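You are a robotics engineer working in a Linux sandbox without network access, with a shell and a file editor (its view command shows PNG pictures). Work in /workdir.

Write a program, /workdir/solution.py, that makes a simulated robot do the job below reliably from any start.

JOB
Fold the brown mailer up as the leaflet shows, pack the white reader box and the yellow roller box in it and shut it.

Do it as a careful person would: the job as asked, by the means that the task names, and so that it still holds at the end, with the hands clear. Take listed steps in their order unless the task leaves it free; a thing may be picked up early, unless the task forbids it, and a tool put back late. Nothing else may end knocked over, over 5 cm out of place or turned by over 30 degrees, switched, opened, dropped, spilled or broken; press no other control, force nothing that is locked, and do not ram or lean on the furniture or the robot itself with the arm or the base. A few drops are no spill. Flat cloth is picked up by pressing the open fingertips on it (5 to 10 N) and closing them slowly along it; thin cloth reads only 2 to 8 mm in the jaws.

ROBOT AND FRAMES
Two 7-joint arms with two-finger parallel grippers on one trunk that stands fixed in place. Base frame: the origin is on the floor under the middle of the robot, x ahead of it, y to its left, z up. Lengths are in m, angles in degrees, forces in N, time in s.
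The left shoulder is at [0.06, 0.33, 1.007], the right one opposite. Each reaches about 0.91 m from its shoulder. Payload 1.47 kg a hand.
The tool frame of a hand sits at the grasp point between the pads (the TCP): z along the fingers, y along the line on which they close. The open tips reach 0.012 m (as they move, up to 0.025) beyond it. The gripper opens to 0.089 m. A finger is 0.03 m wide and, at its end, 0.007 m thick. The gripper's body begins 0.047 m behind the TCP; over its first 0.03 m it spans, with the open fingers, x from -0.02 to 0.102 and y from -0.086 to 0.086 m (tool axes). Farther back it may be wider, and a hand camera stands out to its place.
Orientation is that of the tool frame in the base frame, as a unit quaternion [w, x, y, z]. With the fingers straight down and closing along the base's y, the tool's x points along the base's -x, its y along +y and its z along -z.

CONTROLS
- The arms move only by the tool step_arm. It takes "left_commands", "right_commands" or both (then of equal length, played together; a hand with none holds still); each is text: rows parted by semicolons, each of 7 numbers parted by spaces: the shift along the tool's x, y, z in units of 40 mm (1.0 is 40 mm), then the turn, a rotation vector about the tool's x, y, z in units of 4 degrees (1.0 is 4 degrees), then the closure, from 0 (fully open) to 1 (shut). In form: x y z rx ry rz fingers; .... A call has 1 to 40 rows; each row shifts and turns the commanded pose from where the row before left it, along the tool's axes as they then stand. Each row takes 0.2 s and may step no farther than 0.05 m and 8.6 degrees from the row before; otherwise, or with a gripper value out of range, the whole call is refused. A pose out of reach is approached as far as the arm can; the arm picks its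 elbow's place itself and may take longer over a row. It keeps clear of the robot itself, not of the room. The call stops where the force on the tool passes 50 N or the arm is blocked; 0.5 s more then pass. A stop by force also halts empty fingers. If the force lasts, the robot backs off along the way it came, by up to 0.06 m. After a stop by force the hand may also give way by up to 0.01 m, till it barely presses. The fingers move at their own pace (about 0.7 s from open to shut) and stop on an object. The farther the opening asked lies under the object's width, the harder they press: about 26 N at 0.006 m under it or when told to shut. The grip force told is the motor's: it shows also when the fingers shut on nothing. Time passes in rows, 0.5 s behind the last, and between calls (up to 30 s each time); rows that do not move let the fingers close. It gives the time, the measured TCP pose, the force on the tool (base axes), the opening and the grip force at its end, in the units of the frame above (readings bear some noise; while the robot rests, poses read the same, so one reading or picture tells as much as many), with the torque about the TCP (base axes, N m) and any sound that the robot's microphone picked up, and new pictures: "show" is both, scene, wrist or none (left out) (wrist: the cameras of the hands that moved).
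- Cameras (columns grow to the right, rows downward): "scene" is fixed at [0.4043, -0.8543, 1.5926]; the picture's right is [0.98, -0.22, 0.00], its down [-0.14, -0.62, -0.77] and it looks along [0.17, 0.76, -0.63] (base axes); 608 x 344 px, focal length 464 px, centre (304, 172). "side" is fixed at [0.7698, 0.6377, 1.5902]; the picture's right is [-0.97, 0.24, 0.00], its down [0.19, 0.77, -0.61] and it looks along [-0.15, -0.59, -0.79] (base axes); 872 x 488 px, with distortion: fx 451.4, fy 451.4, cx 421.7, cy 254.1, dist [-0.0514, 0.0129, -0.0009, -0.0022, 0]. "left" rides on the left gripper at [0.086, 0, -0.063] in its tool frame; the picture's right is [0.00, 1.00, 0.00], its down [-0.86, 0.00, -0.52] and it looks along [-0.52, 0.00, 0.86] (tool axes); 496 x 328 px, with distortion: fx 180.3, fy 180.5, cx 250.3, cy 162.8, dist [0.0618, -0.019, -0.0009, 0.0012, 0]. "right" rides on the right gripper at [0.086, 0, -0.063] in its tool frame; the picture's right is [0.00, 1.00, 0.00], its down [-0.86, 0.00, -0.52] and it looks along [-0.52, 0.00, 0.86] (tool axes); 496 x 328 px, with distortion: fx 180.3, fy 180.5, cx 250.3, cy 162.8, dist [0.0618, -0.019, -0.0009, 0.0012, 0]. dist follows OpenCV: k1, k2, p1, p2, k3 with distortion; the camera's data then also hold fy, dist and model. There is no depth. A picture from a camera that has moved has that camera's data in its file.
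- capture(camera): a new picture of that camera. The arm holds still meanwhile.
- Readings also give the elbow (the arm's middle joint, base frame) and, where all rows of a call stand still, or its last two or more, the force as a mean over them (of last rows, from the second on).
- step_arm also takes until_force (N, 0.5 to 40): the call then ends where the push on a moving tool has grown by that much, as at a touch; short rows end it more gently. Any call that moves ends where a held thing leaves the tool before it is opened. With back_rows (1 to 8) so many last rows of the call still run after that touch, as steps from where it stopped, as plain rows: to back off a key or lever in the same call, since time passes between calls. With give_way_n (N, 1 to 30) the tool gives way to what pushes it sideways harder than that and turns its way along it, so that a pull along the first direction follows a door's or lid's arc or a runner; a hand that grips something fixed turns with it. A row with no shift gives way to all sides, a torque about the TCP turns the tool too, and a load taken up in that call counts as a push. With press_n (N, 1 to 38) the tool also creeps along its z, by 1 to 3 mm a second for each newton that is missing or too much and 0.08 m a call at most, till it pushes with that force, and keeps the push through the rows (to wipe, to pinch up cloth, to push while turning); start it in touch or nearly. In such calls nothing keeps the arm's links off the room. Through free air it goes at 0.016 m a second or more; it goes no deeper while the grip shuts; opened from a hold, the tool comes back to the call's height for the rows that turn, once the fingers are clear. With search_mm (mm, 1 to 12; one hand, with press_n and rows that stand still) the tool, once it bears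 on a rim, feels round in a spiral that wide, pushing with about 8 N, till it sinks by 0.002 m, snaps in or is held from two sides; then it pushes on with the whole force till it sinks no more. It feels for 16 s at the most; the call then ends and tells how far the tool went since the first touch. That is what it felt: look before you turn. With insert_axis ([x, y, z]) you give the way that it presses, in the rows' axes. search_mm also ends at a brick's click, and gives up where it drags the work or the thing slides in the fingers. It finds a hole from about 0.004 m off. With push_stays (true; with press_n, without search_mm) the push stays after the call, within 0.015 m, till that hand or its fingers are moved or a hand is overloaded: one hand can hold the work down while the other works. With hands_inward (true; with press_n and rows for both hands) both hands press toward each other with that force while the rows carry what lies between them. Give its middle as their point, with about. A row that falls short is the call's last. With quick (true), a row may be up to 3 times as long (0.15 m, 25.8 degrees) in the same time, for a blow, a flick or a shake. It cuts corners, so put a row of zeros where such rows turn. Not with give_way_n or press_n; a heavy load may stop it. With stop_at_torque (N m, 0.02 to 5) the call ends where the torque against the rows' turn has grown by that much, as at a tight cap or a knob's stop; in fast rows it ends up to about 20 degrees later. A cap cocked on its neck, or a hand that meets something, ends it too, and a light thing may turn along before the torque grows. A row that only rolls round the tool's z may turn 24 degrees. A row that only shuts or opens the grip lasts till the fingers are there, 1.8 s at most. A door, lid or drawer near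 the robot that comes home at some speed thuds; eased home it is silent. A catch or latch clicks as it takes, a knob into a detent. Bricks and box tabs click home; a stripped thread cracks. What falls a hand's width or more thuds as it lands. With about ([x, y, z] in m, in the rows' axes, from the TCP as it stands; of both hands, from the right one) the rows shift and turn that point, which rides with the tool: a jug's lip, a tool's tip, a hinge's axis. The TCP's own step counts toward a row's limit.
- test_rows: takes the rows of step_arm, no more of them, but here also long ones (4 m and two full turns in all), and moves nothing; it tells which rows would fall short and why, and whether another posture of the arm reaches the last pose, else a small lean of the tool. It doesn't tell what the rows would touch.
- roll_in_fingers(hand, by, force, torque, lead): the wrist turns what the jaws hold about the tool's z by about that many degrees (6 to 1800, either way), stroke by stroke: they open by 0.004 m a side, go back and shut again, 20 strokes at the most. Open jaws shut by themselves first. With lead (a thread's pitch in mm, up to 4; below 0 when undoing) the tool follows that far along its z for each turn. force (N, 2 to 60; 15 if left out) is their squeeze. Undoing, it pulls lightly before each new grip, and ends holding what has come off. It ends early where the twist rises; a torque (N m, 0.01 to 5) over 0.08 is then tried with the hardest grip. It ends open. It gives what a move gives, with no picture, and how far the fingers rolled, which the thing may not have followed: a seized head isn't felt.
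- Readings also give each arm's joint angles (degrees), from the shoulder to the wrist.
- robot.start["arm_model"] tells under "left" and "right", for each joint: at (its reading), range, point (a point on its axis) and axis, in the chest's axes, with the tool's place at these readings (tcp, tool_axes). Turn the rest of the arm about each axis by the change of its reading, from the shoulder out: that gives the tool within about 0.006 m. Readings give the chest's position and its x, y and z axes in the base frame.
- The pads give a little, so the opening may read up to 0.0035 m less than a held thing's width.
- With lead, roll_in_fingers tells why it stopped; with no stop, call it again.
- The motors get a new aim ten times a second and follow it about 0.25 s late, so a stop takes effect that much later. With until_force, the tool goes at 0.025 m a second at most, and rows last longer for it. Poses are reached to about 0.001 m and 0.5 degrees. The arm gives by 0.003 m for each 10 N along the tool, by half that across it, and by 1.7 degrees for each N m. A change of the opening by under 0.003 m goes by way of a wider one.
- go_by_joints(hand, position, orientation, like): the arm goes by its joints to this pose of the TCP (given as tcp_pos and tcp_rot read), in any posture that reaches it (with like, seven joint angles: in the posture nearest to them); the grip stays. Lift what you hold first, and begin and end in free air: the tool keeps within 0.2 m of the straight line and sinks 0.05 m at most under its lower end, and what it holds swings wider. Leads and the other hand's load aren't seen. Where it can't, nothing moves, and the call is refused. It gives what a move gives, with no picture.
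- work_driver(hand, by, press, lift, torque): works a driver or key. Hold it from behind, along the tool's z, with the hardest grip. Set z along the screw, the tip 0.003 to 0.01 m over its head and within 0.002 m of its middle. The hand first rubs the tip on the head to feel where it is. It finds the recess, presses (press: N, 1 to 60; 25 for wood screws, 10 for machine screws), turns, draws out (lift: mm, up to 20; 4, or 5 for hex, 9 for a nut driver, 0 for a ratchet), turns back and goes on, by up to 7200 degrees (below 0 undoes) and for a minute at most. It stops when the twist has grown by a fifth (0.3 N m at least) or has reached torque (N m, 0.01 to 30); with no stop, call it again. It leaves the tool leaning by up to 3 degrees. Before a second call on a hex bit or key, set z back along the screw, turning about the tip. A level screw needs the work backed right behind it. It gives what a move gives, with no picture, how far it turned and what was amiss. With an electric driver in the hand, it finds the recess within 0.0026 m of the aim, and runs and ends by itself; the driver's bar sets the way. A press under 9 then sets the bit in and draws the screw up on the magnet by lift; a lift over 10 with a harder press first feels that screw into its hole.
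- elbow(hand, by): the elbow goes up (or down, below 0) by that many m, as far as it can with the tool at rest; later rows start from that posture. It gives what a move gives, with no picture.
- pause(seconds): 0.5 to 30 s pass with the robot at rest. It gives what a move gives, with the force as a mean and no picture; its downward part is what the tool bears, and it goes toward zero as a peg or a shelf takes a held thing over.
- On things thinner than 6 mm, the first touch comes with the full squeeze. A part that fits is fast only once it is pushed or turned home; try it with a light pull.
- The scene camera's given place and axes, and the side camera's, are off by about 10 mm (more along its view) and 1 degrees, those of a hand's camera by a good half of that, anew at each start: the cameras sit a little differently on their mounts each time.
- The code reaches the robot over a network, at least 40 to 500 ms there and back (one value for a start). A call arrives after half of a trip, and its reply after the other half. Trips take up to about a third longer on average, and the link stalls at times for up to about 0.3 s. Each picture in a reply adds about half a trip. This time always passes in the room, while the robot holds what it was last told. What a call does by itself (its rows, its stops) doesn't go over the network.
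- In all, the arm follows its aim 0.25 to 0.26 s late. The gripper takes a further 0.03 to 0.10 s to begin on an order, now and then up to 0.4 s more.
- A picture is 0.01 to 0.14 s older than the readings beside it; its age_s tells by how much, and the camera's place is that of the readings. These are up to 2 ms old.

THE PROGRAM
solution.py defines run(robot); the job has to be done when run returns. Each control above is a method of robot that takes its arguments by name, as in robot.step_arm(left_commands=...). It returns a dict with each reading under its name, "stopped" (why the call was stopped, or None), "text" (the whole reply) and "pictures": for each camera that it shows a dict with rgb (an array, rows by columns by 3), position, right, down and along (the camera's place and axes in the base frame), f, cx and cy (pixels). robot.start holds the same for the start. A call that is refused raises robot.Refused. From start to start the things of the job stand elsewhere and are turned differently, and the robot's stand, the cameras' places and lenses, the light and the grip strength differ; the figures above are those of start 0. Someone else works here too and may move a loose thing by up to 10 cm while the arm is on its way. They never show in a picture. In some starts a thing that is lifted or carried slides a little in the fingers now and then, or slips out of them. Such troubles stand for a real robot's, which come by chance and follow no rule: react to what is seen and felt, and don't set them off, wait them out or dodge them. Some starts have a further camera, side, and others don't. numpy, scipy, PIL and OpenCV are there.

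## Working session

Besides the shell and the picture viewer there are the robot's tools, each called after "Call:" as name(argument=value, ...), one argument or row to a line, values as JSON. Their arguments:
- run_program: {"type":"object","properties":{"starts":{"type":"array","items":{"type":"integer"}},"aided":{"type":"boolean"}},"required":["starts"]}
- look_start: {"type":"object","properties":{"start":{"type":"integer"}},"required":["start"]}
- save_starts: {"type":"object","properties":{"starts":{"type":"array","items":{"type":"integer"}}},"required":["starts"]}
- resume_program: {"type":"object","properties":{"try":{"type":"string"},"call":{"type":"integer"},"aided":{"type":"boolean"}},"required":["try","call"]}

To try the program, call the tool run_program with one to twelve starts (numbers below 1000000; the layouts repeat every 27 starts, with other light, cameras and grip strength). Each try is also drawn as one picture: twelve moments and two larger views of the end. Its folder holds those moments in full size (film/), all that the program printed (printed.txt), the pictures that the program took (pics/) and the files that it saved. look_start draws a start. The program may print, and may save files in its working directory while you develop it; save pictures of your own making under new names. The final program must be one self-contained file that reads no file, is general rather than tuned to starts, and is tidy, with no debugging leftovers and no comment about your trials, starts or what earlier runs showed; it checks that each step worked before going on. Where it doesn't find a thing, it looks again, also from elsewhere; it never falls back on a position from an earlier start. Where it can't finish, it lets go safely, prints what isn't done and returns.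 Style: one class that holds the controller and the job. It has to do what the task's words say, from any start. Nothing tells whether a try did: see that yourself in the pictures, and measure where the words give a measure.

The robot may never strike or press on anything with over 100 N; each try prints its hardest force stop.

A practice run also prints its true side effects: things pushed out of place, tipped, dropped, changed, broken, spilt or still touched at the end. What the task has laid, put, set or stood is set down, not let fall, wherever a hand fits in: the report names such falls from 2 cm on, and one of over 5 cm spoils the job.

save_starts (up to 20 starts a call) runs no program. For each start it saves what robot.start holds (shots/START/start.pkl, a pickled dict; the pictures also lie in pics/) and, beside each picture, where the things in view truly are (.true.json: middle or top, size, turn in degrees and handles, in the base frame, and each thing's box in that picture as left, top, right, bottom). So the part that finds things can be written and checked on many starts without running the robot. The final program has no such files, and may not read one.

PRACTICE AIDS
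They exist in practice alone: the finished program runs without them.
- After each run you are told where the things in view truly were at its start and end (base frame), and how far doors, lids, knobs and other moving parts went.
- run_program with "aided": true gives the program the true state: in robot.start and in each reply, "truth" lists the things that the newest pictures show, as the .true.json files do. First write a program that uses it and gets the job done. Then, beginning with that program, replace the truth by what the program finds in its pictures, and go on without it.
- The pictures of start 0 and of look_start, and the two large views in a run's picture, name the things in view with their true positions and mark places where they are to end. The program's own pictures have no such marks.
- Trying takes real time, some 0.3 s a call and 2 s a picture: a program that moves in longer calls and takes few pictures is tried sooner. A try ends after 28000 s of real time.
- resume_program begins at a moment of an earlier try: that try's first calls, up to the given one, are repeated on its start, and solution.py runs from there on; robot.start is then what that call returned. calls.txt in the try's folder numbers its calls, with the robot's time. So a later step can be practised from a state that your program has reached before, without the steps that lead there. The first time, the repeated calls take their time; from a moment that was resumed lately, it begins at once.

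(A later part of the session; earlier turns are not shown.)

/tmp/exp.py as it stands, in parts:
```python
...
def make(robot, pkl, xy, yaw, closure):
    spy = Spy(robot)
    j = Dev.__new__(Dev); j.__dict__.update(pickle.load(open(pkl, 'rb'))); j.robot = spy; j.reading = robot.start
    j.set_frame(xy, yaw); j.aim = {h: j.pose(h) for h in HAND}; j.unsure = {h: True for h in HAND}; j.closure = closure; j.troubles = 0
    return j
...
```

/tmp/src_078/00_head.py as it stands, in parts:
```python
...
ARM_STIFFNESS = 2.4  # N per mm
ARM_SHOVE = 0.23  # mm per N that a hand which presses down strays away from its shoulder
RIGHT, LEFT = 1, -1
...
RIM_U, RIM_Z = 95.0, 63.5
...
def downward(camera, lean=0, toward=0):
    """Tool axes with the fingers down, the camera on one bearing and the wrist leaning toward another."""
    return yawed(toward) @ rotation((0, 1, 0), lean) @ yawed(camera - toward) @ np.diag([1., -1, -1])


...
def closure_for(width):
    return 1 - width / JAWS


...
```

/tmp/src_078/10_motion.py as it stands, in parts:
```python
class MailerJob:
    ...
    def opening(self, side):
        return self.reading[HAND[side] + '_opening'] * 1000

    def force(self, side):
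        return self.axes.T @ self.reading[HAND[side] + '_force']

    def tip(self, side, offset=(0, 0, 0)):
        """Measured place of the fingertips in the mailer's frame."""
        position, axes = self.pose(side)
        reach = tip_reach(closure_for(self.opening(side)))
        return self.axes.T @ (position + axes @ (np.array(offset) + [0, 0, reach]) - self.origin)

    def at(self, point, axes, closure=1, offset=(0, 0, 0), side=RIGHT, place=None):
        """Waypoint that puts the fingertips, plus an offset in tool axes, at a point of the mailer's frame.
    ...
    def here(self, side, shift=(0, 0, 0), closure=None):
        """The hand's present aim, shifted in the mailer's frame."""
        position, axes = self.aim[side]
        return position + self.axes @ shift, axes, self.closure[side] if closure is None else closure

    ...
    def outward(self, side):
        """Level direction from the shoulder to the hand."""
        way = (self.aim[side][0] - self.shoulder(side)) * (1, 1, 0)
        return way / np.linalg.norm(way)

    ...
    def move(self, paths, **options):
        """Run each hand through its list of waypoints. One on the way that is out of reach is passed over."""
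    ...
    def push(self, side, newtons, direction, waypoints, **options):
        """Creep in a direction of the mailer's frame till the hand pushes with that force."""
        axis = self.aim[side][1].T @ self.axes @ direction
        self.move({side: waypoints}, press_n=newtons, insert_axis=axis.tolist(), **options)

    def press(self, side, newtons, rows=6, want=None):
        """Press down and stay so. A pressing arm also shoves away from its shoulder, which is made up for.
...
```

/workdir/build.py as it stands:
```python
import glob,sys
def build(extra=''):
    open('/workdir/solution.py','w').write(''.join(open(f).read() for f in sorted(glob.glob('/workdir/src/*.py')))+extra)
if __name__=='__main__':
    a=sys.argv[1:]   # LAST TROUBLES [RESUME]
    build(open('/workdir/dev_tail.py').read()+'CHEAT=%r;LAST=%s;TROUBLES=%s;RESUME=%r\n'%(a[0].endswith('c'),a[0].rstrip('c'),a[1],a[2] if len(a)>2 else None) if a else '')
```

```bash
cd /workdir; ls; wc -l src/*.py; cat src/50_fold.py
```

```text
__pycache__
build.py
bx.py
cal.py
col.py
dev.py
dev_tail.py
ev.py
exp1.py
full.py
geo.py
handview.py
kin.py
layouts.py
lg.py
lk.py
log.txt
m.py
m2.py
m3.py
m4.py
mock.py
mont.py
off.py
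old_steps.py
ov.py
pics
raw.txt
rolls.py
rt.py
runs
shots
solution.py
src
start0
steps.py
steps_041.py
sv.py
t1.py
util.py
v
  131 src/00_head.py
   48 src/05_model.py
  230 src/10_motion.py
  206 src/20_vision.py
  152 src/30_search.py
  131 src/40_slide.py
  446 src/50_fold.py
  189 src/60_pack.py
  116 src/70_shut.py
   59 src/90_run.py
 1708 total

    # ---------------------------------------------------------------- taking and giving up holds

    def bearing(self, side):
        """Bearing of the hand's camera: 0 is outward, away from the other arm, and 90 straight ahead."""
        x, y, _ = self.aim[side][1][:, 0]
        return np.degrees(np.arctan2(x, -side * y))

    def station(self, side, camera, out=200):
        """Waypoint high up beside the mailer, from where the hand sees it. The camera cannot face its own shoulder."""
        if -125 < camera < -20:
            camera = -125 if camera < -65 else -20
        return self.at((out, -30, 210), downward(camera), self.closure[side], side=side, place=(*self.origin[:2], -90))

    def park(self, side, out=200):
        """Go straight to the station, or by the joints if one of them comes to its end on the way."""
        station = self.station(side, self.bearing(side), out)
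        try:
            self.move({side: [station]})
        except RuntimeError:
            if self.reading['stopped']:
                raise
            self.swing(side, station)

    def ready(self, side, camera):
        """Go to the station with the camera on a bearing."""
        if np.linalg.norm(self.aim[side][0] - self.station(side, camera)[0]) > 80:
            self.park(side)
        self.swing(side, self.station(side, camera))

    def release(self, side):
        """Stop pressing, or lower a held box till it stands; open the jaws a little, back out and go to the station."""
        if self.holds[side] == 'box':
            self.move({side: [self.here(side, (0, 0, -self.tip(side)[2]))]}, until_force=4)
        position, axes = self.pose(side)
        if self.holds[side] == 'front wall':  # Jaws that have slid down it need room under them to open.
            position[2] += max(9 - self.tip(side)[2], 0)
        if self.opening(side) > JAWS * (1 - self.closure[side]) + 1.2:
            width = min(self.opening(side) + 28, JAWS)
            self.move({side: [(position, axes, self.closure[side])] + [(position, axes, closure_for(width))] * 2})
            if self.opening(side) < width - 14:
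                self.move({side: [(position, axes, closure_for(min(width + 10, JAWS)))] * 4})
        way = np.array([0, 0, 1]) if self.holds[side] == 'flat' else -axes[:, 2]
        self.holds[side] = None
        if position[2] < BENCH + 200:
            self.move({side: [(position + back * way, axes, self.closure[side]) for back in (0, 85)]})
        self.park(side)

    def check_grip(self, side, what, least=1.2, most=6.5):
        if not least < self.opening(side) < most:
            raise RuntimeError('the %s hand does not hold the %s' % (HAND[side], what))

    def hold_flat(self, point, axes, closure, newtons, want=None):
        """Pin the card to the bench with both fingertips of the left hand."""
        height = 6.5 + 15 * abs(axes[2, 0]) + (JAWS * (1 - closure) / 2 + 4.6) * abs(axes[2, 1])
        self.move({LEFT: [self.at((*point, height + rise), axes, closure) for rise in (60, 40, 25, 12, 5, 0)]})
        self.press(LEFT, newtons, 8, want)
        self.holds[LEFT], self.angle['base'] = 'flat', 0

    def on_front_wall(self, side, radius, closure, angle=75, tipped=0):
        """Waypoint astride of the front wall at an angle, with the base tipped up about the back crease."""
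        grip = self.at((50, -WALL_V - radius * cosd(angle), HINGE_Z + radius * sind(angle)),
                       downward(0, 90 - angle, -90), closure, side=side)
        return self.turned(grip, (0, WALL_V, HINGE_Z), (-1, 0, 0), tipped)

    def hold_front_wall(self, side, newtons):
        """Grip the raised front wall from above, and press the mailer down by it."""
        if self.holds[side] != 'front wall':
            self.ready(side, 0)
            self.look()
            angle, tipped = np.clip(self.angle['front wall'], 60, 90), self.angle['base']
            self.move({side: [self.on_front_wall(side, radius, 0.55, angle, tipped) for radius in (120, 90, 60, 40, 18)]
                       + [self.on_front_wall(side, 18, closure, 75, tipped) for closure in (0.8, 1, 1)]})
            self.check_grip(side, 'front wall')
            self.holds[side], self.angle['front wall'] = 'front wall', 75
        if newtons:
            self.press(side, newtons)

    def hold_side_wall(self, side):
        """Grip a finished side wall from above, and press the mailer down by it."""
        if self.holds[side] != 'side wall':
            self.ready(side, -90)
            self.look()
            self.move({side: [self.at((RIM_U, -22 - 0.3 * (z - 42), z), downward(-90, 18, -90), closure, side=side)
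                              for z, closure in ((110, 0.7), (80, 0.7), (60, 0.7), (42, 0.7), (42, 1), (42, 1))]})
            self.check_grip(side, 'side wall', 6, 14)
            self.press(side, 18)
            self.holds[side] = 'side wall'

    # ---------------------------------------------------------------- front and back wall

    def lift_front_edge(self):
        """Push against the blank's front edge with the narrow side of the fingers, and lift it by friction."""
        def at_edge(out, z):
            return self.at((35, -WALL_V - out, z), downward(90, 1, 90), 1, NARROW)

        self.move({RIGHT: [at_edge(out, z) for out, z in ((74, 60), (72, 15), (69, 6), (66, 1.2))]})
        self.settle(RIGHT, 0.4, NARROW)
        self.push(RIGHT, 15, (0, 1, 0), [self.here(RIGHT)] * 7)
        radius = -WALL_V - self.tip(RIGHT, NARROW)[1]
        if abs(radius - 60) > 7:
            raise RuntimeError('the finger missed the front edge')
        self.strokes(RIGHT, [at_edge(*swung(angle, min(radius, 61) - 9 + angle / 14))
                             for angle in (*range(3, 25, 3), *range(28, 57, 4))], [at_edge(*swung(56, 70))])
        self.move({RIGHT: [at_edge(90, 90)]})

    def fold_front_wall(self):
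        """Lift the front wall by its edge, then get under it and bend it far over, so that it stays up."""
        def behind(angle, radius, u=80, lean=None):
            out, height = swung(angle, radius)
            lean = lean or np.interp(angle, [20, 40, 115, 150], [29, 35, 35, 17])
            return self.at((u, -WALL_V - out, height), downward(90, lean, -90), 1, NARROW)

        self.ready(LEFT, 90)
        self.ready(RIGHT, 90)
        self.move({LEFT: [self.at((-15, 24, 130), downward(90, 15, 90), 0)],
                   RIGHT: [self.at((60, -130, 130), downward(90))]})
        if self.look('front wall') and self.angle['front wall'] < 5:
            self.place_blank()
            return self.fold_front_wall()
        self.hold_flat((-15, 24), downward(90, 20, 90), 0, 38, (0, 6))
        self.look()
        for _ in range(4):
            if self.angle['front wall'] >= 16:
                break
            self.lift_front_edge()
            self.look('front wall')
        else:
            raise RuntimeError('the finger keeps slipping off the front edge')
        self.strokes(RIGHT, [behind(30, 82, 50, 15), behind(15, 76)]
                     + [behind(angle, 52) for angle in (*range(20, 141, 10), 149)],
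                     [behind(angle, 54) for angle in range(135, 70, -15)] + [behind(75, 92)])
        self.angle['front wall'] = 75
        self.ready(RIGHT, 0)
        self.check(front_wall=62)

    def start_back_crease(self):
        """Pin the back wall and swing the base up by the front wall and down again, which leaves the lid raised."""
        def swinging(angles):
            return {RIGHT: [self.on_front_wall(RIGHT, 18, 1, 75 - angle / 2, angle) for angle in angles]}

        if not self.holds[LEFT]:
            self.ready(LEFT, 90)
            self.ready(RIGHT, 0)
            self.look('base', 'back wall')
            if self.angle['back wall'] >= 14:
                return
        self.move({LEFT: [self.here(LEFT, (0, 0, 30))]})
        self.hold_flat((-30, 92), downward(90, 18, 90), 0, 30)
        if self.angle['back wall'] > 4:  # The crease is bent a little already, so the base has come up instead.
            self.angle['base'] = self.angle['back wall']
            self.look('base', 'back wall')
        self.hold_front_wall(RIGHT, 0)
        self.move(swinging(np.linspace(self.angle['base'] + 2, 58, 15)))
        self.move(swinging((50, 42, 34, 27)))
        self.release(LEFT)
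        self.move(swinging(range(24, -1, -4)), until_force=10)  # If the wall has slid in the jaws, it lands early.
        self.angle.update({'base': 0, 'back wall': 20})
        self.ready(LEFT, 0)
        self.check(back_wall=14)

    def fold_back_wall(self):
        """Pin the left side flap, reach under the raised lid and bend the back wall far over with it."""
        low, high = sideways((0.77, 0, 0.64), (-1, 0, 0)), sideways((0.88, 0.15, 0.45), (-0.3, 0, 1))

        def behind(angle, radius, u, axes):
            out, height = swung(angle, radius)
            return self.at(touching((u, WALL_V + out, height), (0, -sind(angle), cosd(angle)), axes)
                           + CARD / 2 * np.array([0, -sind(angle), cosd(angle)]), axes)

        def over(angle):
            axes = blend(high, downward(180, 28, 45), np.interp(angle, [95, 135], [0, 1]))
            return behind(angle, np.interp(angle, [75, 95, 115, 135, 145], [180, 150, 100, 60, 52]), 62, axes)

        self.ready(LEFT, 0)
        if not self.holds[RIGHT]:
            self.look('base', 'back wall')
        self.hold_flat((-205, 0), downward(180, 5, 180), 0.2, 25, (0, 0))
        self.release(RIGHT)
        self.look()
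        self.ready(RIGHT, 150)
        approach = (190, 130), (150, 90), (115, 50), (100, 34), (76, 33)
        self.strokes(RIGHT, [self.at((u, 228, z), low) for u, z in approach],
                     [behind(angle, 182, 66, blend(low, high, min((angle - 18) / 24, 1)))
                      for angle in range(25, 66, 10)]
                     + [over(angle) for angle in (*range(75, 136, 10), 140, 145, 149)],
                     [over(angle) for angle in range(145, 64, -10)] + [self.at((200, 130, 170), high)])
        self.angle['back wall'] = 71
        self.move({RIGHT: [self.station(RIGHT, 180, 230)]})
        self.ready(RIGHT, 0)
        self.release(LEFT)
        self.check(back_wall=60)

    # ---------------------------------------------------------------- ears

    def fold_ear(self, side, end):
        """Sweep an ear of the back wall (end 1) or the front wall (end -1) far in."""
        height = 20 if end > 0 else 16

        def axes(angle):
            if end < 0:
                return downward(0, 12, 0)
            return downward(np.interp(angle, [0, 120], [0, -25]), np.interp(angle, [45, 135], [30, 15]),
                            np.interp(angle, [60, 150], [0, -70]))

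        def behind(angle, shift=(0, 0, 0), lean=None):
            radius = np.interp(angle, [0, 60, 100], [52, 45, 38] if end > 0 else [46, 40, 36])
            lean = lean or (np.interp(angle, [0, 90, 150], [0, 8, 20]) if end > 0 else 15)
            wall = WALL_V + height * sind(lean) / cosd(lean)
            point = EAR_U + radius * cosd(angle), end * (wall - radius * sind(angle)), height
            return self.at(touching(point, (-sind(angle), -end * cosd(angle), 0), axes(angle)) + shift,
                           axes(angle), side=side)

        room = 14 if end > 0 else -30
        self.strokes(side, [behind(0, (u, room, z), 15) for u, z in ((60, 90), (25, 45), (0, 0))],
                     [behind(angle) for angle in (*range(0, 136, 15), 152)],
                     [behind(angle) for angle in (130, 110, 90, 70)] + [behind(70, (45, -5 * end, 70))])

    def fold_ears(self, side):
        if self.holds[side]:
            self.release(side)
        self.ready(side, 0)
        self.hold_front_wall(-side, 15)
        self.look()
        names = HAND[side] + ' front ear', HAND[side] + ' back ear'
        for name, end in zip(names, (-1, 1)):
            if self.angle[name] < 62:
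                self.fold_ear(side, end)
                self.angle[name] = 76
        self.park(side)
        self.check(**{name: 62 for name in names}, back_wall=52)

    # ---------------------------------------------------------------- side walls

    def under_flap(self, side, v, point, lean=35, camera=180, depth=14):
        """Waypoint that sets the fingers' side, so far up from their tips, against a point given by u and z."""
        u, z = point + heading(-lean) * (15 * abs(cosd(camera)) + 11.5 * abs(sind(camera)))
        return self.at((u, v, z), downward(camera, lean, 0), 1, (0, 0, -depth), side)

    @staticmethod
    def flap_end(angle, tilt=0):
        """u and z of the end of a straight side flap, with the mailer tipped up on that side by the tilt."""
        return np.array([-SIDE_U, HINGE_Z]) + 2 * SIDE_U * heading(tilt) + STRIP * heading(tilt + angle)

    def raise_side(self, side):
        """Tip the mailer by its front wall, get a finger under a side flap and bend it up, so that it stays raised."""
        def under(point, lean=35, depth=14):
            return self.under_flap(side, -10, point, lean, 180, depth)

        def lifting(angle):
            return under(self.flap_end(angle), np.interp(angle, [40, 85], [35, 0]),
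                         np.interp(angle, [50, 80], [14, 22]))

        def tipped(tilt):
            return self.turned(self.on_front_wall(-side, 18, 1), (-side * SIDE_U, 0, 0), (0, -side, 0), tilt)

        if self.holds[side]:
            self.release(side)
        self.ready(side, 180)
        self.hold_front_wall(-side, 0)
        self.move({side: [under(np.array([245, 120]))]})
        self.look()
        self.move({-side: [tipped(tilt) for tilt in np.linspace(0, 9, 6)]})
        self.move({side: [under(self.flap_end(0, 9) + gap, depth=28) for gap in ((20, 10), (10, -3), (0, 0))]})
        shares = np.linspace(0.1, 1, 10)
        self.move({side: [under(self.flap_end(40 * share, 9 * (1 - share)), depth=28 - 14 * share) for share in shares],
                   -side: [tipped(9 * (1 - share)) for share in shares]})
        self.strokes(side, [lifting(angle) for angle in range(45, 96, 5)],
                     [lifting(angle) for angle in range(85, 34, -10)]
                     + [under(self.flap_end(35) + (35, 10)), under(np.array([245, 170]))])
        name = HAND[side] + ' outer wall'
        self.angle[name] = 42
        self.check(**{name: 28})

    def on_ears(self, side, u, v, z, closure):
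        return self.at((u, v, z), downward(-90, 9, -90), closure, side=side)

    def straddle_ears(self, side, v, z):
        """Come down astride of the tips of two ears that flare out, draw them in and go on down to a height."""
        high = max(z, 27)
        self.move({side: [self.on_ears(side, 102, v, high + rise, 0.6) for rise in (60, 30, 10, 0)]
                   + [self.on_ears(side, u, v, high, closure) for u, closure in ((100, 0.7), (97, 0.8), (94, 0.9))]
                   + [self.on_ears(side, 91.5, v, height, 0.9) for height in np.linspace(high, z + 1, 3)]})
        self.settle(side, z)

    def pinch_ears(self, side, newtons=0):
        if newtons:
            self.push(side, newtons, (0, 0, -1), [self.here(side, closure=1)] * 3, push_stays=True)
        else:
            self.move({side: [self.here(side, closure=1)] * 2})
        self.check_grip(side, 'ears')
        self.holds[side] = 'ears'

    def drag_ears(self, side):
        """Pull pinched ears down till the fingers stand on the base. An ear that is down already slides in the jaws,
        unless the hand strays out of line with it; so the force grows by steps, and the hand is kept in line."""
        forces = 0, 14, 25, 33, 38, 38, 38, 38, 38
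        for before, newtons in zip(forces, forces[1:]):
            trim = -1.3 * ARM_SHOVE * (newtons - before) * self.axes.T @ self.outward(side)
            trim[0] += 92.5 * side - self.tip(side)[0]
            self.push(side, newtons, (0, 0, -1), [self.here(side, trim * share) for share in (0.3, 0.7, 1, 1, 1)],
                      push_stays=True)
            if self.tip(side)[2] < LANDED + 1.5:
                return
        raise RuntimeError('the %s ears do not come down' % HAND[side])

    def ease_ears(self, side, rise):
        """Let pinched ears come up a little, so that the walls no longer lean inward."""
        u, v, z = self.tip(side) * (side, 1, 1)
        self.move({side: [self.on_ears(side, u, v, height, 1) for height in (z, z + rise / 2)]})
        self.settle(side, z + rise)

    def leave_ears(self, side):
        u, v, z = self.tip(side) * (side, 1, 1)
        self.move({side: [self.on_ears(side, u, v, z + 1, closure) for closure in (self.closure[side], 0.91)]
                   + [self.on_ears(side, 93, v, height, 0.91) for height in np.linspace(z + 2, 50, 4)]
                   + [self.on_ears(side, 96, v, 62, 0.8), self.on_ears(side, 100, v, 110, 0.75)]})
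        self.holds[side] = None
        self.angle.update({HAND[side] + ' front ear': 86, HAND[side] + ' back ear': 82})

    def square_walls(self):
        """Hold the front wall upright and pull the back wall up by the right ears; then the left ears keep them so.

        Neither may lean inward, where it or a wing of the lid would be in the way of the side flaps."""
        if not self.holds[LEFT]:
            self.raise_sunken_flaps()
        self.ready(RIGHT, -90)
        self.hold_front_wall(LEFT, 0)
        self.move({RIGHT: [self.on_ears(RIGHT, 125, -30, 150, 0.6), self.on_ears(RIGHT, 102, 6.5, 110, 0.6)],
                   LEFT: [self.on_front_wall(LEFT, 18, 1, angle) for angle in (80, 85, 91)]})
        self.press(LEFT, 10, 5)
        self.angle.update({'front wall': 91, 'right front ear': 86, 'left front ear': 86})
        self.look('back wall')
        self.straddle_ears(RIGHT, 6.5, min(LANDED + (93.5 - self.angle['back wall']) / EAR_GAIN, 34))
        self.pinch_ears(RIGHT)
        self.drag_ears(RIGHT)
        self.ease_ears(RIGHT, 3.5)
        self.angle.update({'front wall': 90, 'back wall': 88, 'right front ear': 90, 'right back ear': 90,
                           'left back ear': 83, 'right outer wall': 27, 'left outer wall': 32})
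        self.release(LEFT)
        self.ready(LEFT, -90)
        self.move({LEFT: [self.on_ears(LEFT, 110, -50, 140, 0.6), self.on_ears(LEFT, 102, 1, 110, 0.6)]})
        self.check(back_wall=76)
        if self.angle['back wall'] < 86:
            self.pull_up_back_wall()
        else:
            self.straddle_ears(LEFT, 1, LANDED + 3)
            self.press(LEFT, 20)
        self.pinch_ears(LEFT, 22)
        self.leave_ears(RIGHT)
        self.park(RIGHT)
        self.angle.update({'back wall': 88, 'left front ear': 92, 'left back ear': 92, 'left outer wall': 25})
        self.check(back_wall=85)

    def pull_up_back_wall(self):
        """Drag the left ears down too, by what the back wall still lacks, and let the right ones ease both walls."""
        self.straddle_ears(LEFT, 1, LANDED + (92.5 - self.angle['back wall']) / EAR_GAIN)
        self.pinch_ears(LEFT)
        self.move({RIGHT: [self.here(RIGHT, closure=0.91)]})
        self.drag_ears(LEFT)
        self.pinch_ears(RIGHT)
        self.push(LEFT, 20, (0, 0, -1), [self.here(LEFT, closure=0.9)] * 3, push_stays=True)
        self.ease_ears(RIGHT, 3)

    def raise_sunken_flaps(self):
        for side in HAND:
            self.ready(side, 180)
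        self.look('left outer wall', 'right outer wall')
        for side in (LEFT, RIGHT):
            if self.angle[HAND[side] + ' outer wall'] < 30:
                self.raise_side(side)
        if self.holds[RIGHT]:
            self.release(RIGHT)

    def roll_side(self, side):
        """Stand a side flap up, roll it over the ears between the open jaws and push its tabs into their slots."""
        def raising(angle):
            return self.under_flap(side, -30, self.flap_end(angle), np.interp(angle, [40, 80], [35, 0]),
                                   np.interp(angle, [60, 90], [180, 270]),
                                   np.interp(angle, [10, 25, 50, 80], [9, 14, 14, 22]))

        def astride(point, width, gap, depth=0.0):
            return self.at((point[0], -30, point[1]), downward(-90), closure_for(width),
                           (0, width / 2 + gap, -depth), side)

        def bending(angle, radius, width, gap, depth=0.0):
            point = np.array([SIDE_U, HINGE_Z + OUTER]) + radius * heading(90 + angle) + 1.25 * heading(angle)
            return astride(point, width, gap, depth)

        def folding(angle, radius):
            point = np.array([SIDE_U - TOP, HINGE_Z + OUTER]) + radius * heading(90 + angle) + 1.25 * heading(angle)
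            return astride(point, 100 - point[0], 0)

        def closing(width, z):
            return self.at((100.5 - width / 2, -30, z), downward(-90), closure_for(width), side=side)

        self.ready(side, 180)
        self.move({side: [self.under_flap(side, -30, np.array([245, 150]))]})
        self.look(HAND[side] + ' outer wall')
        start = np.clip(self.angle[HAND[side] + ' outer wall'], 15, 35) - 5
        self.move({side: [self.shifted(raising(start), (side * out, 0, rise)) for out, rise in ((30, 45), (18, 22))]})
        self.move({side: [raising(angle) for angle in np.linspace(start, 90, 16)]}, until_force=14)
        if self.reading['stopped']:
            raise RuntimeError('the %s flap cannot be stood up' % HAND[side])
        self.clicks = 0
        self.strokes(side, [bending(angle, 47, 0, 11.5, 7.5) for angle in range(5, 46, 5)],
                     [bending(45 + 4.5 * step, 44 + step / 2, 6.5 * step, 6) for step in range(1, 11)],
                     [folding(angle, 48 if angle < 130 else 50) for angle in range(100, 141, 10)]
                     + [closing(42, 20), closing(38, 11)],
                     [closing(*step) for step in ((31, 10), (26, 11), (21, 13), (17, 15), (13, 17), (10, 19))])
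        self.latch(side)
        self.angle.update({HAND[side] + ' ' + name: angle for name, angle in (
            ('outer wall', 90), ('wall top', 85), ('inner wall', 95), ('front ear', 90), ('back ear', 90))})

    def latch(self, side):
        """Drag the rolled wall down between the jaws, and press on its top, till both tabs have clicked."""
        def above(z, closure):
            return self.at((RIM_U, -30, z), downward(-90), closure, side=side)

        for _ in range(3):
            self.move({side: [above(20, 1)] * 2})
            if not 6 < self.opening(side) < 13:
                raise RuntimeError('the %s wall is not rolled in' % HAND[side])
            self.press(side, 34, 10)
            self.move({side: [above(20, 1), above(20, 0.75), above(20, 0.75), above(75, 0.75)]})
            if self.clicks < 2:
                self.move({side: [above(75, 1)] * 2 + [above(RIM_Z + 3, 1)]})
                self.press(side, 25)
                self.move({side: [above(75, 1)]})
            if self.clicks >= 2:
                self.move({side: [self.here(side, (0, -10, 50))]})
                return self.park(side)
            self.move({side: [above(75, 0.7)] * 2 + [above(45, 0.7), above(20, 0.7)]})
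        raise RuntimeError('the tabs of the %s wall did not click' % HAND[side])

    def roll_right_side(self):
        if self.holds[LEFT] != 'ears':
            self.square_walls()
        self.roll_side(RIGHT)

    def roll_left_side(self):
        self.hold_side_wall(RIGHT)
        if self.holds[LEFT]:
            self.leave_ears(LEFT)
        self.roll_side(LEFT)
        self.release(RIGHT)
```

```bash
cd /workdir; cat /tmp/e1.py; cat /tmp/exp.py; cat src/10_motion.py; cat src/90_run.py
```

```text
def run(robot):
    j = make(robot, '/workdir/runs/082_start3005/stage9.pkl', (381.5, -14.5), -90.6, {RIGHT: closure_for(10), LEFT: 1})
    j.aim[LEFT] = (j.aim[LEFT][0] - (0, 0, 20.5 / ARM_STIFFNESS) - ARM_SHOVE * 20.5 * j.outward(LEFT), j.aim[LEFT][1])
    j.clicks = 0; side = RIGHT
    def above(z, closure):
        return j.at((RIM_U, -30, z), downward(-90), closure, side=side)
    j.move({side: [above(20, 1)] * 2})
    j.press(side, 34, 10)
    j.ease_ears(LEFT, 3)
    w = j.opening(side)
    for under in (10, 4):
        j.move({side: [above(20, closure_for(w - under))] * 3})
        j.press(side, 34, 8)
        if j.clicks >= 2: break
    j.move({side: [above(20, j.closure[side]), above(20, 0.75), above(20, 0.75), above(75, 0.75)]})
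import sys; sys.path.insert(0,'/workdir')
import build
tail=open('/workdir/dev_tail.py').read()+"CHEAT=False;LAST=99;TROUBLES=3;RESUME=None\n"+'''
def make(robot, pkl, xy, yaw, closure):
    spy = Spy(robot)
    j = Dev.__new__(Dev); j.__dict__.update(pickle.load(open(pkl, 'rb'))); j.robot = spy; j.reading = robot.start
    j.set_frame(xy, yaw); j.aim = {h: j.pose(h) for h in HAND}; j.unsure = {h: True for h in HAND}; j.closure = closure; j.troubles = 0
    return j
'''+open(sys.argv[1]).read()
build.build(tail)


class MailerJob:
    """Controller of both arms and the steps of the job. A step that goes wrong raises RuntimeError."""

    def __init__(self, robot):
        self.robot = robot
        self.reading = robot.start
        self.arms = robot.start['arm_model']
        self.chest = np.array(robot.start['chest position']) * 1000
        self.aim = {side: self.pose(side) for side in HAND}
        self.unsure = {side: False for side in HAND}
        self.closure = {side: 0.0 for side in HAND}
        self.mount = {hand: np.zeros(6) for hand in HAND.values()}
        self.casts = {hand: [] for hand in HAND.values()}
        self.holds = {side: None for side in HAND}
        self.clicks = 0
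        self.angle = {name: 0.0 for name in PANELS}
        self.boxes = {name: None for name in GOODS}
        self.blocked = self.reserved = np.zeros(self.bench_grid(5).shape[:2], bool)
        self.set_frame((450, 0), -90)

    # ---------------------------------------------------------------- frames and readings

    def set_frame(self, middle, yaw):
        self.origin = np.array([middle[0], middle[1], BENCH])
        self.yaw = yaw
        self.axes = yawed(yaw)

    def pose(self, side):
        w, x, y, z = self.reading[HAND[side] + '_tcp_rot']
        return np.array(self.reading[HAND[side] + '_tcp_pos']) * 1000, Rotation.from_quat([x, y, z, w]).as_matrix()

    def opening(self, side):
        return self.reading[HAND[side] + '_opening'] * 1000

    def force(self, side):
        return self.axes.T @ self.reading[HAND[side] + '_force']

    def tip(self, side, offset=(0, 0, 0)):
        """Measured place of the fingertips in the mailer's frame."""
        position, axes = self.pose(side)
        reach = tip_reach(closure_for(self.opening(side)))
        return self.axes.T @ (position + axes @ (np.array(offset) + [0, 0, reach]) - self.origin)

    def at(self, point, axes, closure=1, offset=(0, 0, 0), side=RIGHT, place=None):
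        """Waypoint that puts the fingertips, plus an offset in tool axes, at a point of the mailer's frame.

        With side LEFT everything is mirrored, so that one description serves both halves.
        With a place (x, y and yaw) the mailer is thought to lie there."""
        x, y, yaw = (*self.origin[:2], self.yaw) if place is None else place
        frame, flip = yawed(yaw) @ np.diag([side, 1, 1]), np.diag([1, side, 1])
        axes = frame @ axes @ flip
        reach = flip @ offset + [0, 0, tip_reach(closure)]
        return (x, y, BENCH) + frame @ point - axes @ reach, axes, closure

    def here(self, side, shift=(0, 0, 0), closure=None):
        """The hand's present aim, shifted in the mailer's frame."""
        position, axes = self.aim[side]
        return position + self.axes @ shift, axes, self.closure[side] if closure is None else closure

    def shifted(self, waypoint, shift):
        return waypoint[0] + self.axes @ shift, waypoint[1], waypoint[2]

    def turned(self, waypoint, point, axis, angle):
        """The waypoint turned about a line of the mailer's frame."""
        turn = rotation(self.axes @ axis, angle)
        pivot = self.origin + self.axes @ point
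        return pivot + turn @ (waypoint[0] - pivot), turn @ waypoint[1], waypoint[2]

    # ---------------------------------------------------------------- arm model

    def chain(self, side, joints):
        """TCP, tool axes, and a point and the direction of each joint's axis."""
        arm = self.arms[HAND[side]]
        turn, shift, points, directions = np.eye(3), np.zeros(3), [], []
        for point, axis, rest, joint in zip(arm['point'], arm['axis'], arm['at'], joints):
            point, axis = np.array(point) * 1000 + self.chest, np.array(axis) / np.linalg.norm(axis)
            points.append(turn @ point + shift)
            directions.append(turn @ axis)
            step = rotation(axis, joint - rest)
            shift, turn = shift + turn @ (point - step @ point), turn @ step
        tcp = turn @ (np.array(arm['tcp']) * 1000 + self.chest) + shift
        return tcp, turn @ np.array(arm['tool_axes']).T, np.array(points), np.array(directions)

    def shoulder(self, side):
        return np.array(self.arms[HAND[side]]['point'][0]) * 1000 + self.chest

    def outward(self, side):
        """Level direction from the shoulder to the hand."""
        way = (self.aim[side][0] - self.shoulder(side)) * (1, 1, 0)
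        return way / np.linalg.norm(way)

    def posture(self, side, waypoint):
        """Joint angles for a waypoint with the elbow up and the wrist bent down, and by how much they miss it."""
        arm = self.arms[HAND[side]]
        low, high = np.array(arm['range']).T + [[3], [-3]]
        low[5] = 0
        toward = waypoint[0] - self.shoulder(side)
        bearing = np.sign(arm['axis'][0][2]) * np.degrees(np.arctan2(toward[1], toward[0]))
        best = None
        for roll in (0, -115, 115):
            joints = np.array([bearing, 25, 0, 90, 0, 55, roll], float)
            for step in range(30):
                tcp, axes, points, directions = self.chain(side, joints)
                error = np.r_[waypoint[0] - tcp, 200 * Rotation.from_matrix(waypoint[1] @ axes.T).as_rotvec()]
                jacobian = np.vstack([np.cross(directions, tcp - points).T, 200 * directions.T])
                jacobian[:, 2] = 0
                change = np.degrees(np.linalg.solve(jacobian.T @ jacobian + 100 * np.eye(7), jacobian.T @ error))
                joints = np.clip(joints + change * min(1, 25 / (np.abs(change).max() + 1e-9)), low, high)
                if np.abs(change).max() < 0.02:
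                    break
            miss = np.linalg.norm(error)
            if best is None or miss < best[1]:
                best = joints, miss
            if miss < 0.5:
                break
        return best

    # ---------------------------------------------------------------- motion

    def note(self, reading):
        self.reading = reading
        self.clicks += sum(line.count('click') for line in reading['text'].split('\n') if line.startswith('heard'))

    def rows(self, paths):
        """Rows of step_arm that take the hands through their waypoints in step, and the waypoint that each leads to."""
        rows, goals = {side: [] for side in paths}, []
        now = {side: self.aim[side] for side in paths}
        for index in range(max(map(len, paths.values()))):
            goal = {side: path[min(index, len(path) - 1)] for side, path in paths.items()}
            shift = {side: goal[side][0] - now[side][0] for side in paths}
            turn = {side: Rotation.from_matrix(now[side][1].T @ goal[side][1]).as_rotvec(degrees=True)
                    for side in paths}
            count = 1
            for side in paths:
                rolls = np.linalg.norm(turn[side][:2]) < 1e-4 and np.linalg.norm(shift[side]) < 1e-4
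                need = max(np.linalg.norm(shift[side]) / 40, np.linalg.norm(turn[side]) / (23.5 if rolls else 8.5))
                count = max(count, int(np.ceil(need - 1e-6)))
            for side in paths:
                axes = now[side][1]
                for _ in range(count):
                    row = [*(axes.T @ shift[side] / count / 40), *(turn[side] / count / 4), goal[side][2]]
                    rows[side].append(' '.join('%.5f' % number for number in row))
                    axes = axes @ Rotation.from_rotvec(turn[side] / count, degrees=True).as_matrix()
            now = goal
            goals += [index] * count
        return rows, goals

    def move(self, paths, **options):
        """Run each hand through its list of waypoints. One on the way that is out of reach is passed over."""
        rows, goals = self.rows(paths)
        for first in range(0, len(goals), 40):
            commands = {HAND[side] + '_commands': ';'.join(lines[first:first + 40]) for side, lines in rows.items()}
            self.note(self.robot.step_arm(**commands, **options))
            stopped, short = self.reading['stopped'], re.search(r'out of reach\D*(\d+)', self.reading['text'])
            if stopped or short:
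                break
        for side, path in paths.items():
            position, axes = self.pose(side)
            push = np.array(self.reading[HAND[side] + '_force'])
            self.closure[side] = path[-1][2]
            if stopped or short or 'press_n' in options:
                strain = push / ARM_STIFFNESS + ARM_SHOVE * push[2] * self.outward(side)
                self.aim[side], self.unsure[side] = (position - strain, axes), True
            elif self.unsure[side] and np.linalg.norm(push) < 2:
                self.aim[side], self.unsure[side] = (position, axes), False
            else:
                self.aim[side] = path[-1][:2]
        if stopped and 'held thing left' in stopped:
            self.move({side: self.rest_of(side, path) for side, path in paths.items()}, **options)
        elif stopped and 'until_force' not in options:
            raise RuntimeError('the arm was stopped: ' + stopped)
        elif short and not stopped:
            following = goals[first + int(short.group(1)) - 1] + 1
            if following <= goals[-1]:
                self.move({side: path[following:] or path[-1:] for side, path in paths.items()}, **options)
            elif any(np.linalg.norm(path[-1][0] - self.aim[side][0]) > 35 for side, path in paths.items()):
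                raise RuntimeError('the arm cannot reach far enough')

    def strokes(self, side, *paths):
        """Run a hand through several paths. It lags behind its aim, so it meets a turning point only at an end."""
        for path in paths:
            self.move({side: path})

    def rest_of(self, side, path):
        """The part of a path that lies ahead of the hand."""
        distances = [np.linalg.norm(waypoint[0] - self.aim[side][0]) for waypoint in path]
        return path[int(np.argmin(distances)):]

    def swing(self, side, waypoint):
        """Go to a waypoint in free air by the joints, which also unwinds the wrist."""
        x, y, z, w = Rotation.from_matrix(waypoint[1]).as_quat()
        try:
            self.note(self.robot.go_by_joints(hand=HAND[side], position=(waypoint[0] / 1000).tolist(),
                                              orientation=[float(w), float(x), float(y), float(z)],
                                              like=self.posture(side, waypoint)[0].tolist()))
        except self.robot.Refused as refusal:
            raise RuntimeError('the %s arm found no way: %s' % (HAND[side], refusal))
        self.aim[side], self.unsure[side] = self.pose(side), False
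        if self.reading['stopped']:
            raise RuntimeError('the arm was stopped: ' + self.reading['stopped'])

    def push(self, side, newtons, direction, waypoints, **options):
        """Creep in a direction of the mailer's frame till the hand pushes with that force."""
        axis = self.aim[side][1].T @ self.axes @ direction
        self.move({side: waypoints}, press_n=newtons, insert_axis=axis.tolist(), **options)

    def press(self, side, newtons, rows=6, want=None):
        """Press down and stay so. A pressing arm also shoves away from its shoulder, which is made up for.

        With want, the sideways force on the hand is then trimmed to that."""
        trim = -ARM_SHOVE * newtons * self.axes.T @ self.outward(side)
        if want is not None:
            trim[:2] -= 0.5 * np.array(want)
        shares = np.interp(range(rows), [1, rows - 3], [0, 1])
        self.push(side, newtons, (0, 0, -1), [self.here(side, trim * share) for share in shares], push_stays=True)
        for _ in range(0 if want is None else 2):
            excess = self.force(side)[:2] - want
            if np.linalg.norm(excess) < 5:
                break
            self.push(side, newtons, (0, 0, -1), [self.here(side, np.r_[0.45 * excess, 0])] * 3, push_stays=True)

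    def settle(self, side, height, offset=(0, 0, 0)):
        """Bring the fingertips to a height more exactly than a plain move does."""
        for _ in range(3):
            error = height - self.tip(side, offset)[2]
            if abs(error) < 0.25:
                break
            self.move({side: [self.here(side, (0, 0, error))]})

    # ---------------------------------------------------------------- the job

    def stages(self):
        return [
            ('place the blank', self.place_blank),
            ('fold up the front wall', self.fold_front_wall),
            ('start the back crease', self.start_back_crease),
            ('fold up the back wall', self.fold_back_wall),
            ('fold in the right ears', self.fold_ears, RIGHT),
            ('fold in the left ears', self.fold_ears, LEFT),
            ('raise the left side flap', self.raise_side, LEFT),
            ('raise the right side flap', self.raise_side, RIGHT),
            ('stand the walls upright', self.square_walls),
            ('roll in the right wall', self.roll_right_side),
            ('roll in the left wall', self.roll_left_side),
            *(('pack the ' + name, self.pack, name) for name in GOODS),
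            ('fold the tuck flap', self.fold_tuck_flap),
            ('fold the right wing', self.fold_wing, RIGHT),
            ('fold the left wing', self.fold_wing, LEFT),
            ('shut the lid', self.shut_lid),
        ]

    def let_go(self):
        """Take both hands off the work and up to their stations. A hand that is hindered gets a second turn."""
        at_work = set(HAND)
        for side in 2 * sorted(HAND, key=lambda side: self.holds[side] is not None):
            try:
                if side in at_work:
                    self.release(side)
                    at_work.remove(side)
            except (RuntimeError, self.robot.Refused) as trouble:
                print('While letting go:', trouble)
        if self.angle['right inner wall'] < 60:
            for name in PANELS:
                self.angle[name] = min([self.angle[name]] + [rest for end, rest in RESTS.items() if name.endswith(end)])

    def attempt(self, what, stage, *arguments):
        """Carry out a stage; after a mishap let go and begin it again. Tells whether it has worked."""
        for _ in range(3):
            try:
                stage(*arguments)
                return True
            except (RuntimeError, self.robot.Refused) as trouble:
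                print('Trying to %s: %s' % (what, trouble))
                self.let_go()
        return False

    def run(self):
        stages = self.stages()
        for index, stage in enumerate(stages):
            if not self.attempt(*stage):
                print('Not done:', ', '.join(stage[0] for stage in stages[index:]))
                return
        print('The mailer is folded, packed and shut.')


def run(robot):
    MailerJob(robot).run()
```

```bash
cd /workdir; cat src/00_head.py; ls runs | tail -15; cat /tmp/peek.py
```

```text
"""Fold a roll-end mailer, pack the reader box and the roller box in it and shut it.

Lengths are in mm and angles in degrees. The mailer's frame has its origin on the bench under the
middle of the base panel, u to the right, v toward the lid and z up. A waypoint is a tuple of the
TCP's position, the tool's axes (both in the robot's frame) and the closure of the jaws.
"""
import re

import cv2
import numpy as np
from scipy import ndimage, sparse
from scipy.sparse.csgraph import dijkstra
from scipy.spatial.transform import Rotation

BENCH = 740.0
BENCH_COLOUR = (58, 120, 133)
CARD = 3.0
JAWS = 88.9
AREA = ((120, 1000), (-620, 620))  # the part of the bench that is searched, in x and y
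ARM_STIFFNESS = 2.4  # N per mm
ARM_SHOVE = 0.23  # mm per N that a hand which presses down strays away from its shoulder
RIGHT, LEFT = 1, -1
HAND = {RIGHT: 'right', LEFT: 'left'}

# Creases of the blank, and the heights and lengths that follow from them.
SIDE_U, WALL_V, HINGE_Z = 98.3, 56.5, 1.2
OUTER, TOP, STRIP = 61.0, 6.9, 128.0
LID_Z, LID, WING_U, EAR_U = 62.0, 109.7, 86.6, 95.0
RIM_U, RIM_Z = 95.0, 63.5
RESTS = {'front wall': 74, 'back wall': 65, 'ear': 76, 'outer wall': 42}  # how far up they stay by themselves
EAR_GAIN = 1.1  # degrees that a wall rises for each mm that the tip of its ear goes down
LANDED = 5.4  # height of the fingertips on the ears when they stand on the base
NOTCH = (131.0, 129.0)  # where a finger fits loosely between a back ear and a wing
FARTHEST_WRIST = {RIGHT: (270, 228), LEFT: (-30, 176)}  # u and v of each wrist when its arm is most stretched
EASY_REACH = 680.0  # level distance from a shoulder to its wrist

# Outlines beside the blank over which the fingers pass low while they fold it.
ELBOW_ROOM = (((-255, -35), (255, -35), (255, 15), (-255, 15)),
              ((-90, 200), (125, 200), (125, 250), (90, 292), (-90, 292)),
              ((-165, -125), (165, -125), (165, 105), (-165, 105)))

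# The things to pack: the colour of each, the share of it that the label leaves, how well a find must match
# (2 is perfect), its size, and its place in the mailer along u.
GOODS = {
    'white reader box': dict(colour='white', share=0.85, match=1.55, size=(56, 40, 18), u=27),
    'yellow roller box': dict(colour='yellow', share=0.2, match=1.33, size=(78, 30, 18), u=-26),
}

# Ways to take a box, the best first: the wrist's lean toward the camera, its tilt across, and the jaws' skew.
# Only a hand that leans toward its camera fits under the raised lid.
GRASPS = ([(lean, tilt, skew) for skew in (0, 15, -15) for tilt in (0, 12, -12) for lean in (12, 20)]
          + [(lean, tilt, 0) for tilt in (0, 12, -12) for lean in (0, -15, -30)])

# Spheres that enclose a hand behind its fingers: middle in tool axes, and radius.
HAND_SPHERES = np.array([[90, 0, -78, 28], [0, 0, -100, 60], [0, 52, -50, 22], [0, -52, -50, 22], [0, 0, -200, 48]])
NARROW = (15, 0, 0)  # the narrow side of the fingertips, in tool axes

# Corners of the shut fingertips in tool axes, from the middle of their end.
FINGER_CORNERS = np.array([[x, side * y, -h] for x in (-15, 15) for side in (-1, 1)
                           for y, h in ((4.6, 0), (11.5, 7.5))])


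def sind(angle):
    return np.sin(np.radians(angle))


def cosd(angle):
    return np.cos(np.radians(angle))


def heading(angle):
    return np.array([cosd(angle), sind(angle)])


def wrap(angle, period=360):
    return (angle + period / 2) % period - period / 2


def rotation(axis, angle):
    """Matrix that turns about a unit axis."""
    x, y, z = axis
    cross = np.array([[0, -z, y], [z, 0, -x], [-y, x, 0]])
    return np.eye(3) + sind(angle) * cross + (1 - cosd(angle)) * cross @ cross


def yawed(angle):
    return rotation((0, 0, 1), angle)


def blend(first, second, share):
    """Axes part of the way from the first to the second."""
    return first @ Rotation.from_rotvec(share * Rotation.from_matrix(first.T @ second).as_rotvec()).as_matrix()


def downward(camera, lean=0, toward=0):
    """Tool axes with the fingers down, the camera on one bearing and the wrist leaning toward another."""
    return yawed(toward) @ rotation((0, 1, 0), lean) @ yawed(camera - toward) @ np.diag([1., -1, -1])


def sideways(wrist, camera):
    """Tool axes with the wrist in one direction from the fingers and the camera nearest to another."""
    z = -np.array(wrist, float) / np.linalg.norm(wrist)
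    x = np.array(camera, float) - z * (z @ camera)
    x /= np.linalg.norm(x)
    return np.column_stack([x, np.cross(z, x), z])


def tip_reach(closure):
    """How far the fingertips stand out beyond the TCP."""
    return np.sqrt(55 ** 2 - (JAWS * (1 - closure) / 2 - 9) ** 2) - 30.04


def closure_for(width):
    return 1 - width / JAWS


def touching(point, push, axes):
    """Place of the shut fingertips at which they just reach a card's face at the point."""
    push = np.array(push, float) / np.linalg.norm(push)
    return np.array(point, float) - push * (CARD / 2 + (FINGER_CORNERS @ axes.T @ push).max())


def swung(angle, radius):
    """Distance out from its crease and height of a point on the outer face of a raised wall."""
    return radius * cosd(angle) + 1.3 * sind(angle), HINGE_Z + radius * sind(angle) - 1.3 * cosd(angle)


def on_lid(angle, u, length, inward=0.0):
    """Point of the lid, tipped forward from upright by the angle: so far from its crease and off its middle plane."""
    return np.array([u, WALL_V - length * sind(angle) - inward * cosd(angle),
                     LID_Z + length * cosd(angle) - inward * sind(angle)])
082_start2997
082_start3002
082_start3003
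082_start3005
082_start3006
082_start3007
082_start3008
082_start3009
082_start3010
082_start3011
083_start3005
084_start3005
085_start3005
086_start3005
087_start3005
def run(robot):
    print(robot.start['text'])
    seen={}
    for c in ('scene','side','left','right'):
        try:
            t=robot.capture(camera=c).get('truth')
            for x in (t['things'] if isinstance(t, dict) else t or []): seen[x['name']]=x
        except Exception as e: print(c,e)
    print({n[13:]:round(x['now']) for n,x in seen.items() if 'now' in x and n.startswith('brown mailer')})
    m=seen.get('brown mailer'); print(m and (m['centre'],m['yaw'],m['tilt']))
```

```bash
cd /workdir; cat > /tmp/e1.py <<'EOF'
def run(robot):
    j = make(robot, '/workdir/runs/082_start3005/stage9.pkl', (381.5, -14.5), -90.6, {RIGHT: closure_for(10), LEFT: 1})
    j.aim[LEFT] = (j.aim[LEFT][0] - (0, 0, 20.5 / ARM_STIFFNESS) - ARM_SHOVE * 20.5 * j.outward(LEFT), j.aim[LEFT][1])
    j.clicks = 0; side = RIGHT
    def above(z, closure):
        return j.at((RIM_U, -30, z), downward(-90), closure, side=side)
    j.move({side: [above(20, 1)] * 2})
    j.press(side, 34, 10)
    print('A', j.clicks, j.tip(side), j.force(side), j.opening(side))
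    j.push(LEFT, 20, (0, 0, -1), [j.here(LEFT, closure=0.9)] * 4, push_stays=True)
    print('B', j.clicks, j.tip(side), j.force(side), j.opening(side))
    for k in range(3):
        j.move({side: [above(20, 0.85)] * 3 + [above(24, 0.85), above(24, 1), above(24, 1), above(24, 1)]})
        j.press(side, 34, 10)
        print('C', j.clicks, j.tip(side), j.force(side), j.opening(side))
        if j.clicks >= 2: break
    j.move({side: [above(20, j.closure[side]), above(20, 0.75), above(20, 0.75), above(75, 0.75)]})
EOF
python /tmp/exp.py /tmp/e1.py; tail -30 runs/087_start3005/log.txt | cut -c1-400
```

```text
 379.5 run:1800 R [ 95.2 -30.1  18.1] 10 F[-0.6 -1.5 -0.2] L [-93.7   2.1   5.5] 3 F[-1.1 -1.5 20.9] G28,25 lfe91 riw114 row90 lbe91 rwt66 low18 rbe90 lwt1 liw1 fw91 llw-1 bw90
 382.1 run:1801 R [ 95.4 -29.8  16. ] 10 F[ 3.6 -7.1 36.6] L [-93.7   2.2   5.5] 3 F[-0.1 -2.  22.3] G28,25 lfe91 riw112 row90 lbe91 low18 rwt68 rbe90 lwt1 liw1 fw91 llw-1 bw90
 383.1 ease_ears:1208 R [ 95.4 -29.6  15.8] 10 F[ 2.8 -6.5 34.3] L [-93.7   2.1   5.4] 3 F[-1.3 -1.6  5.8] G28,25 lfe91 riw111 row90 lbe91 rwt69 low18 rbe90 lwt1 liw1 fw91 llw-1 bw90
 384.0 ease_ears:1209 R [ 95.5 -29.6  15.7] 10 F[ 3.  -5.3 34.9] L [-93.8   2.4   6.3] 3 F[-0.5 -0.2  1.3] G28,25 lfe91 riw111 row90 lbe91 low18 rwt69 rbe90 lwt1 liw1 fw91 llw-1 bw90
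 384.8 ease_ears:1209 R [ 95.5 -29.6  15.6] 10 F[ 4.5 -6.2 34.3] L [-94.    2.3   8.2] 3 F[ 0.1  2.5 -0.6] G28,26 lfe91 riw110 row90 lbe91 low18 rwt70 rbe90 lwt1 liw1 fw91 llw-1 bw90
```

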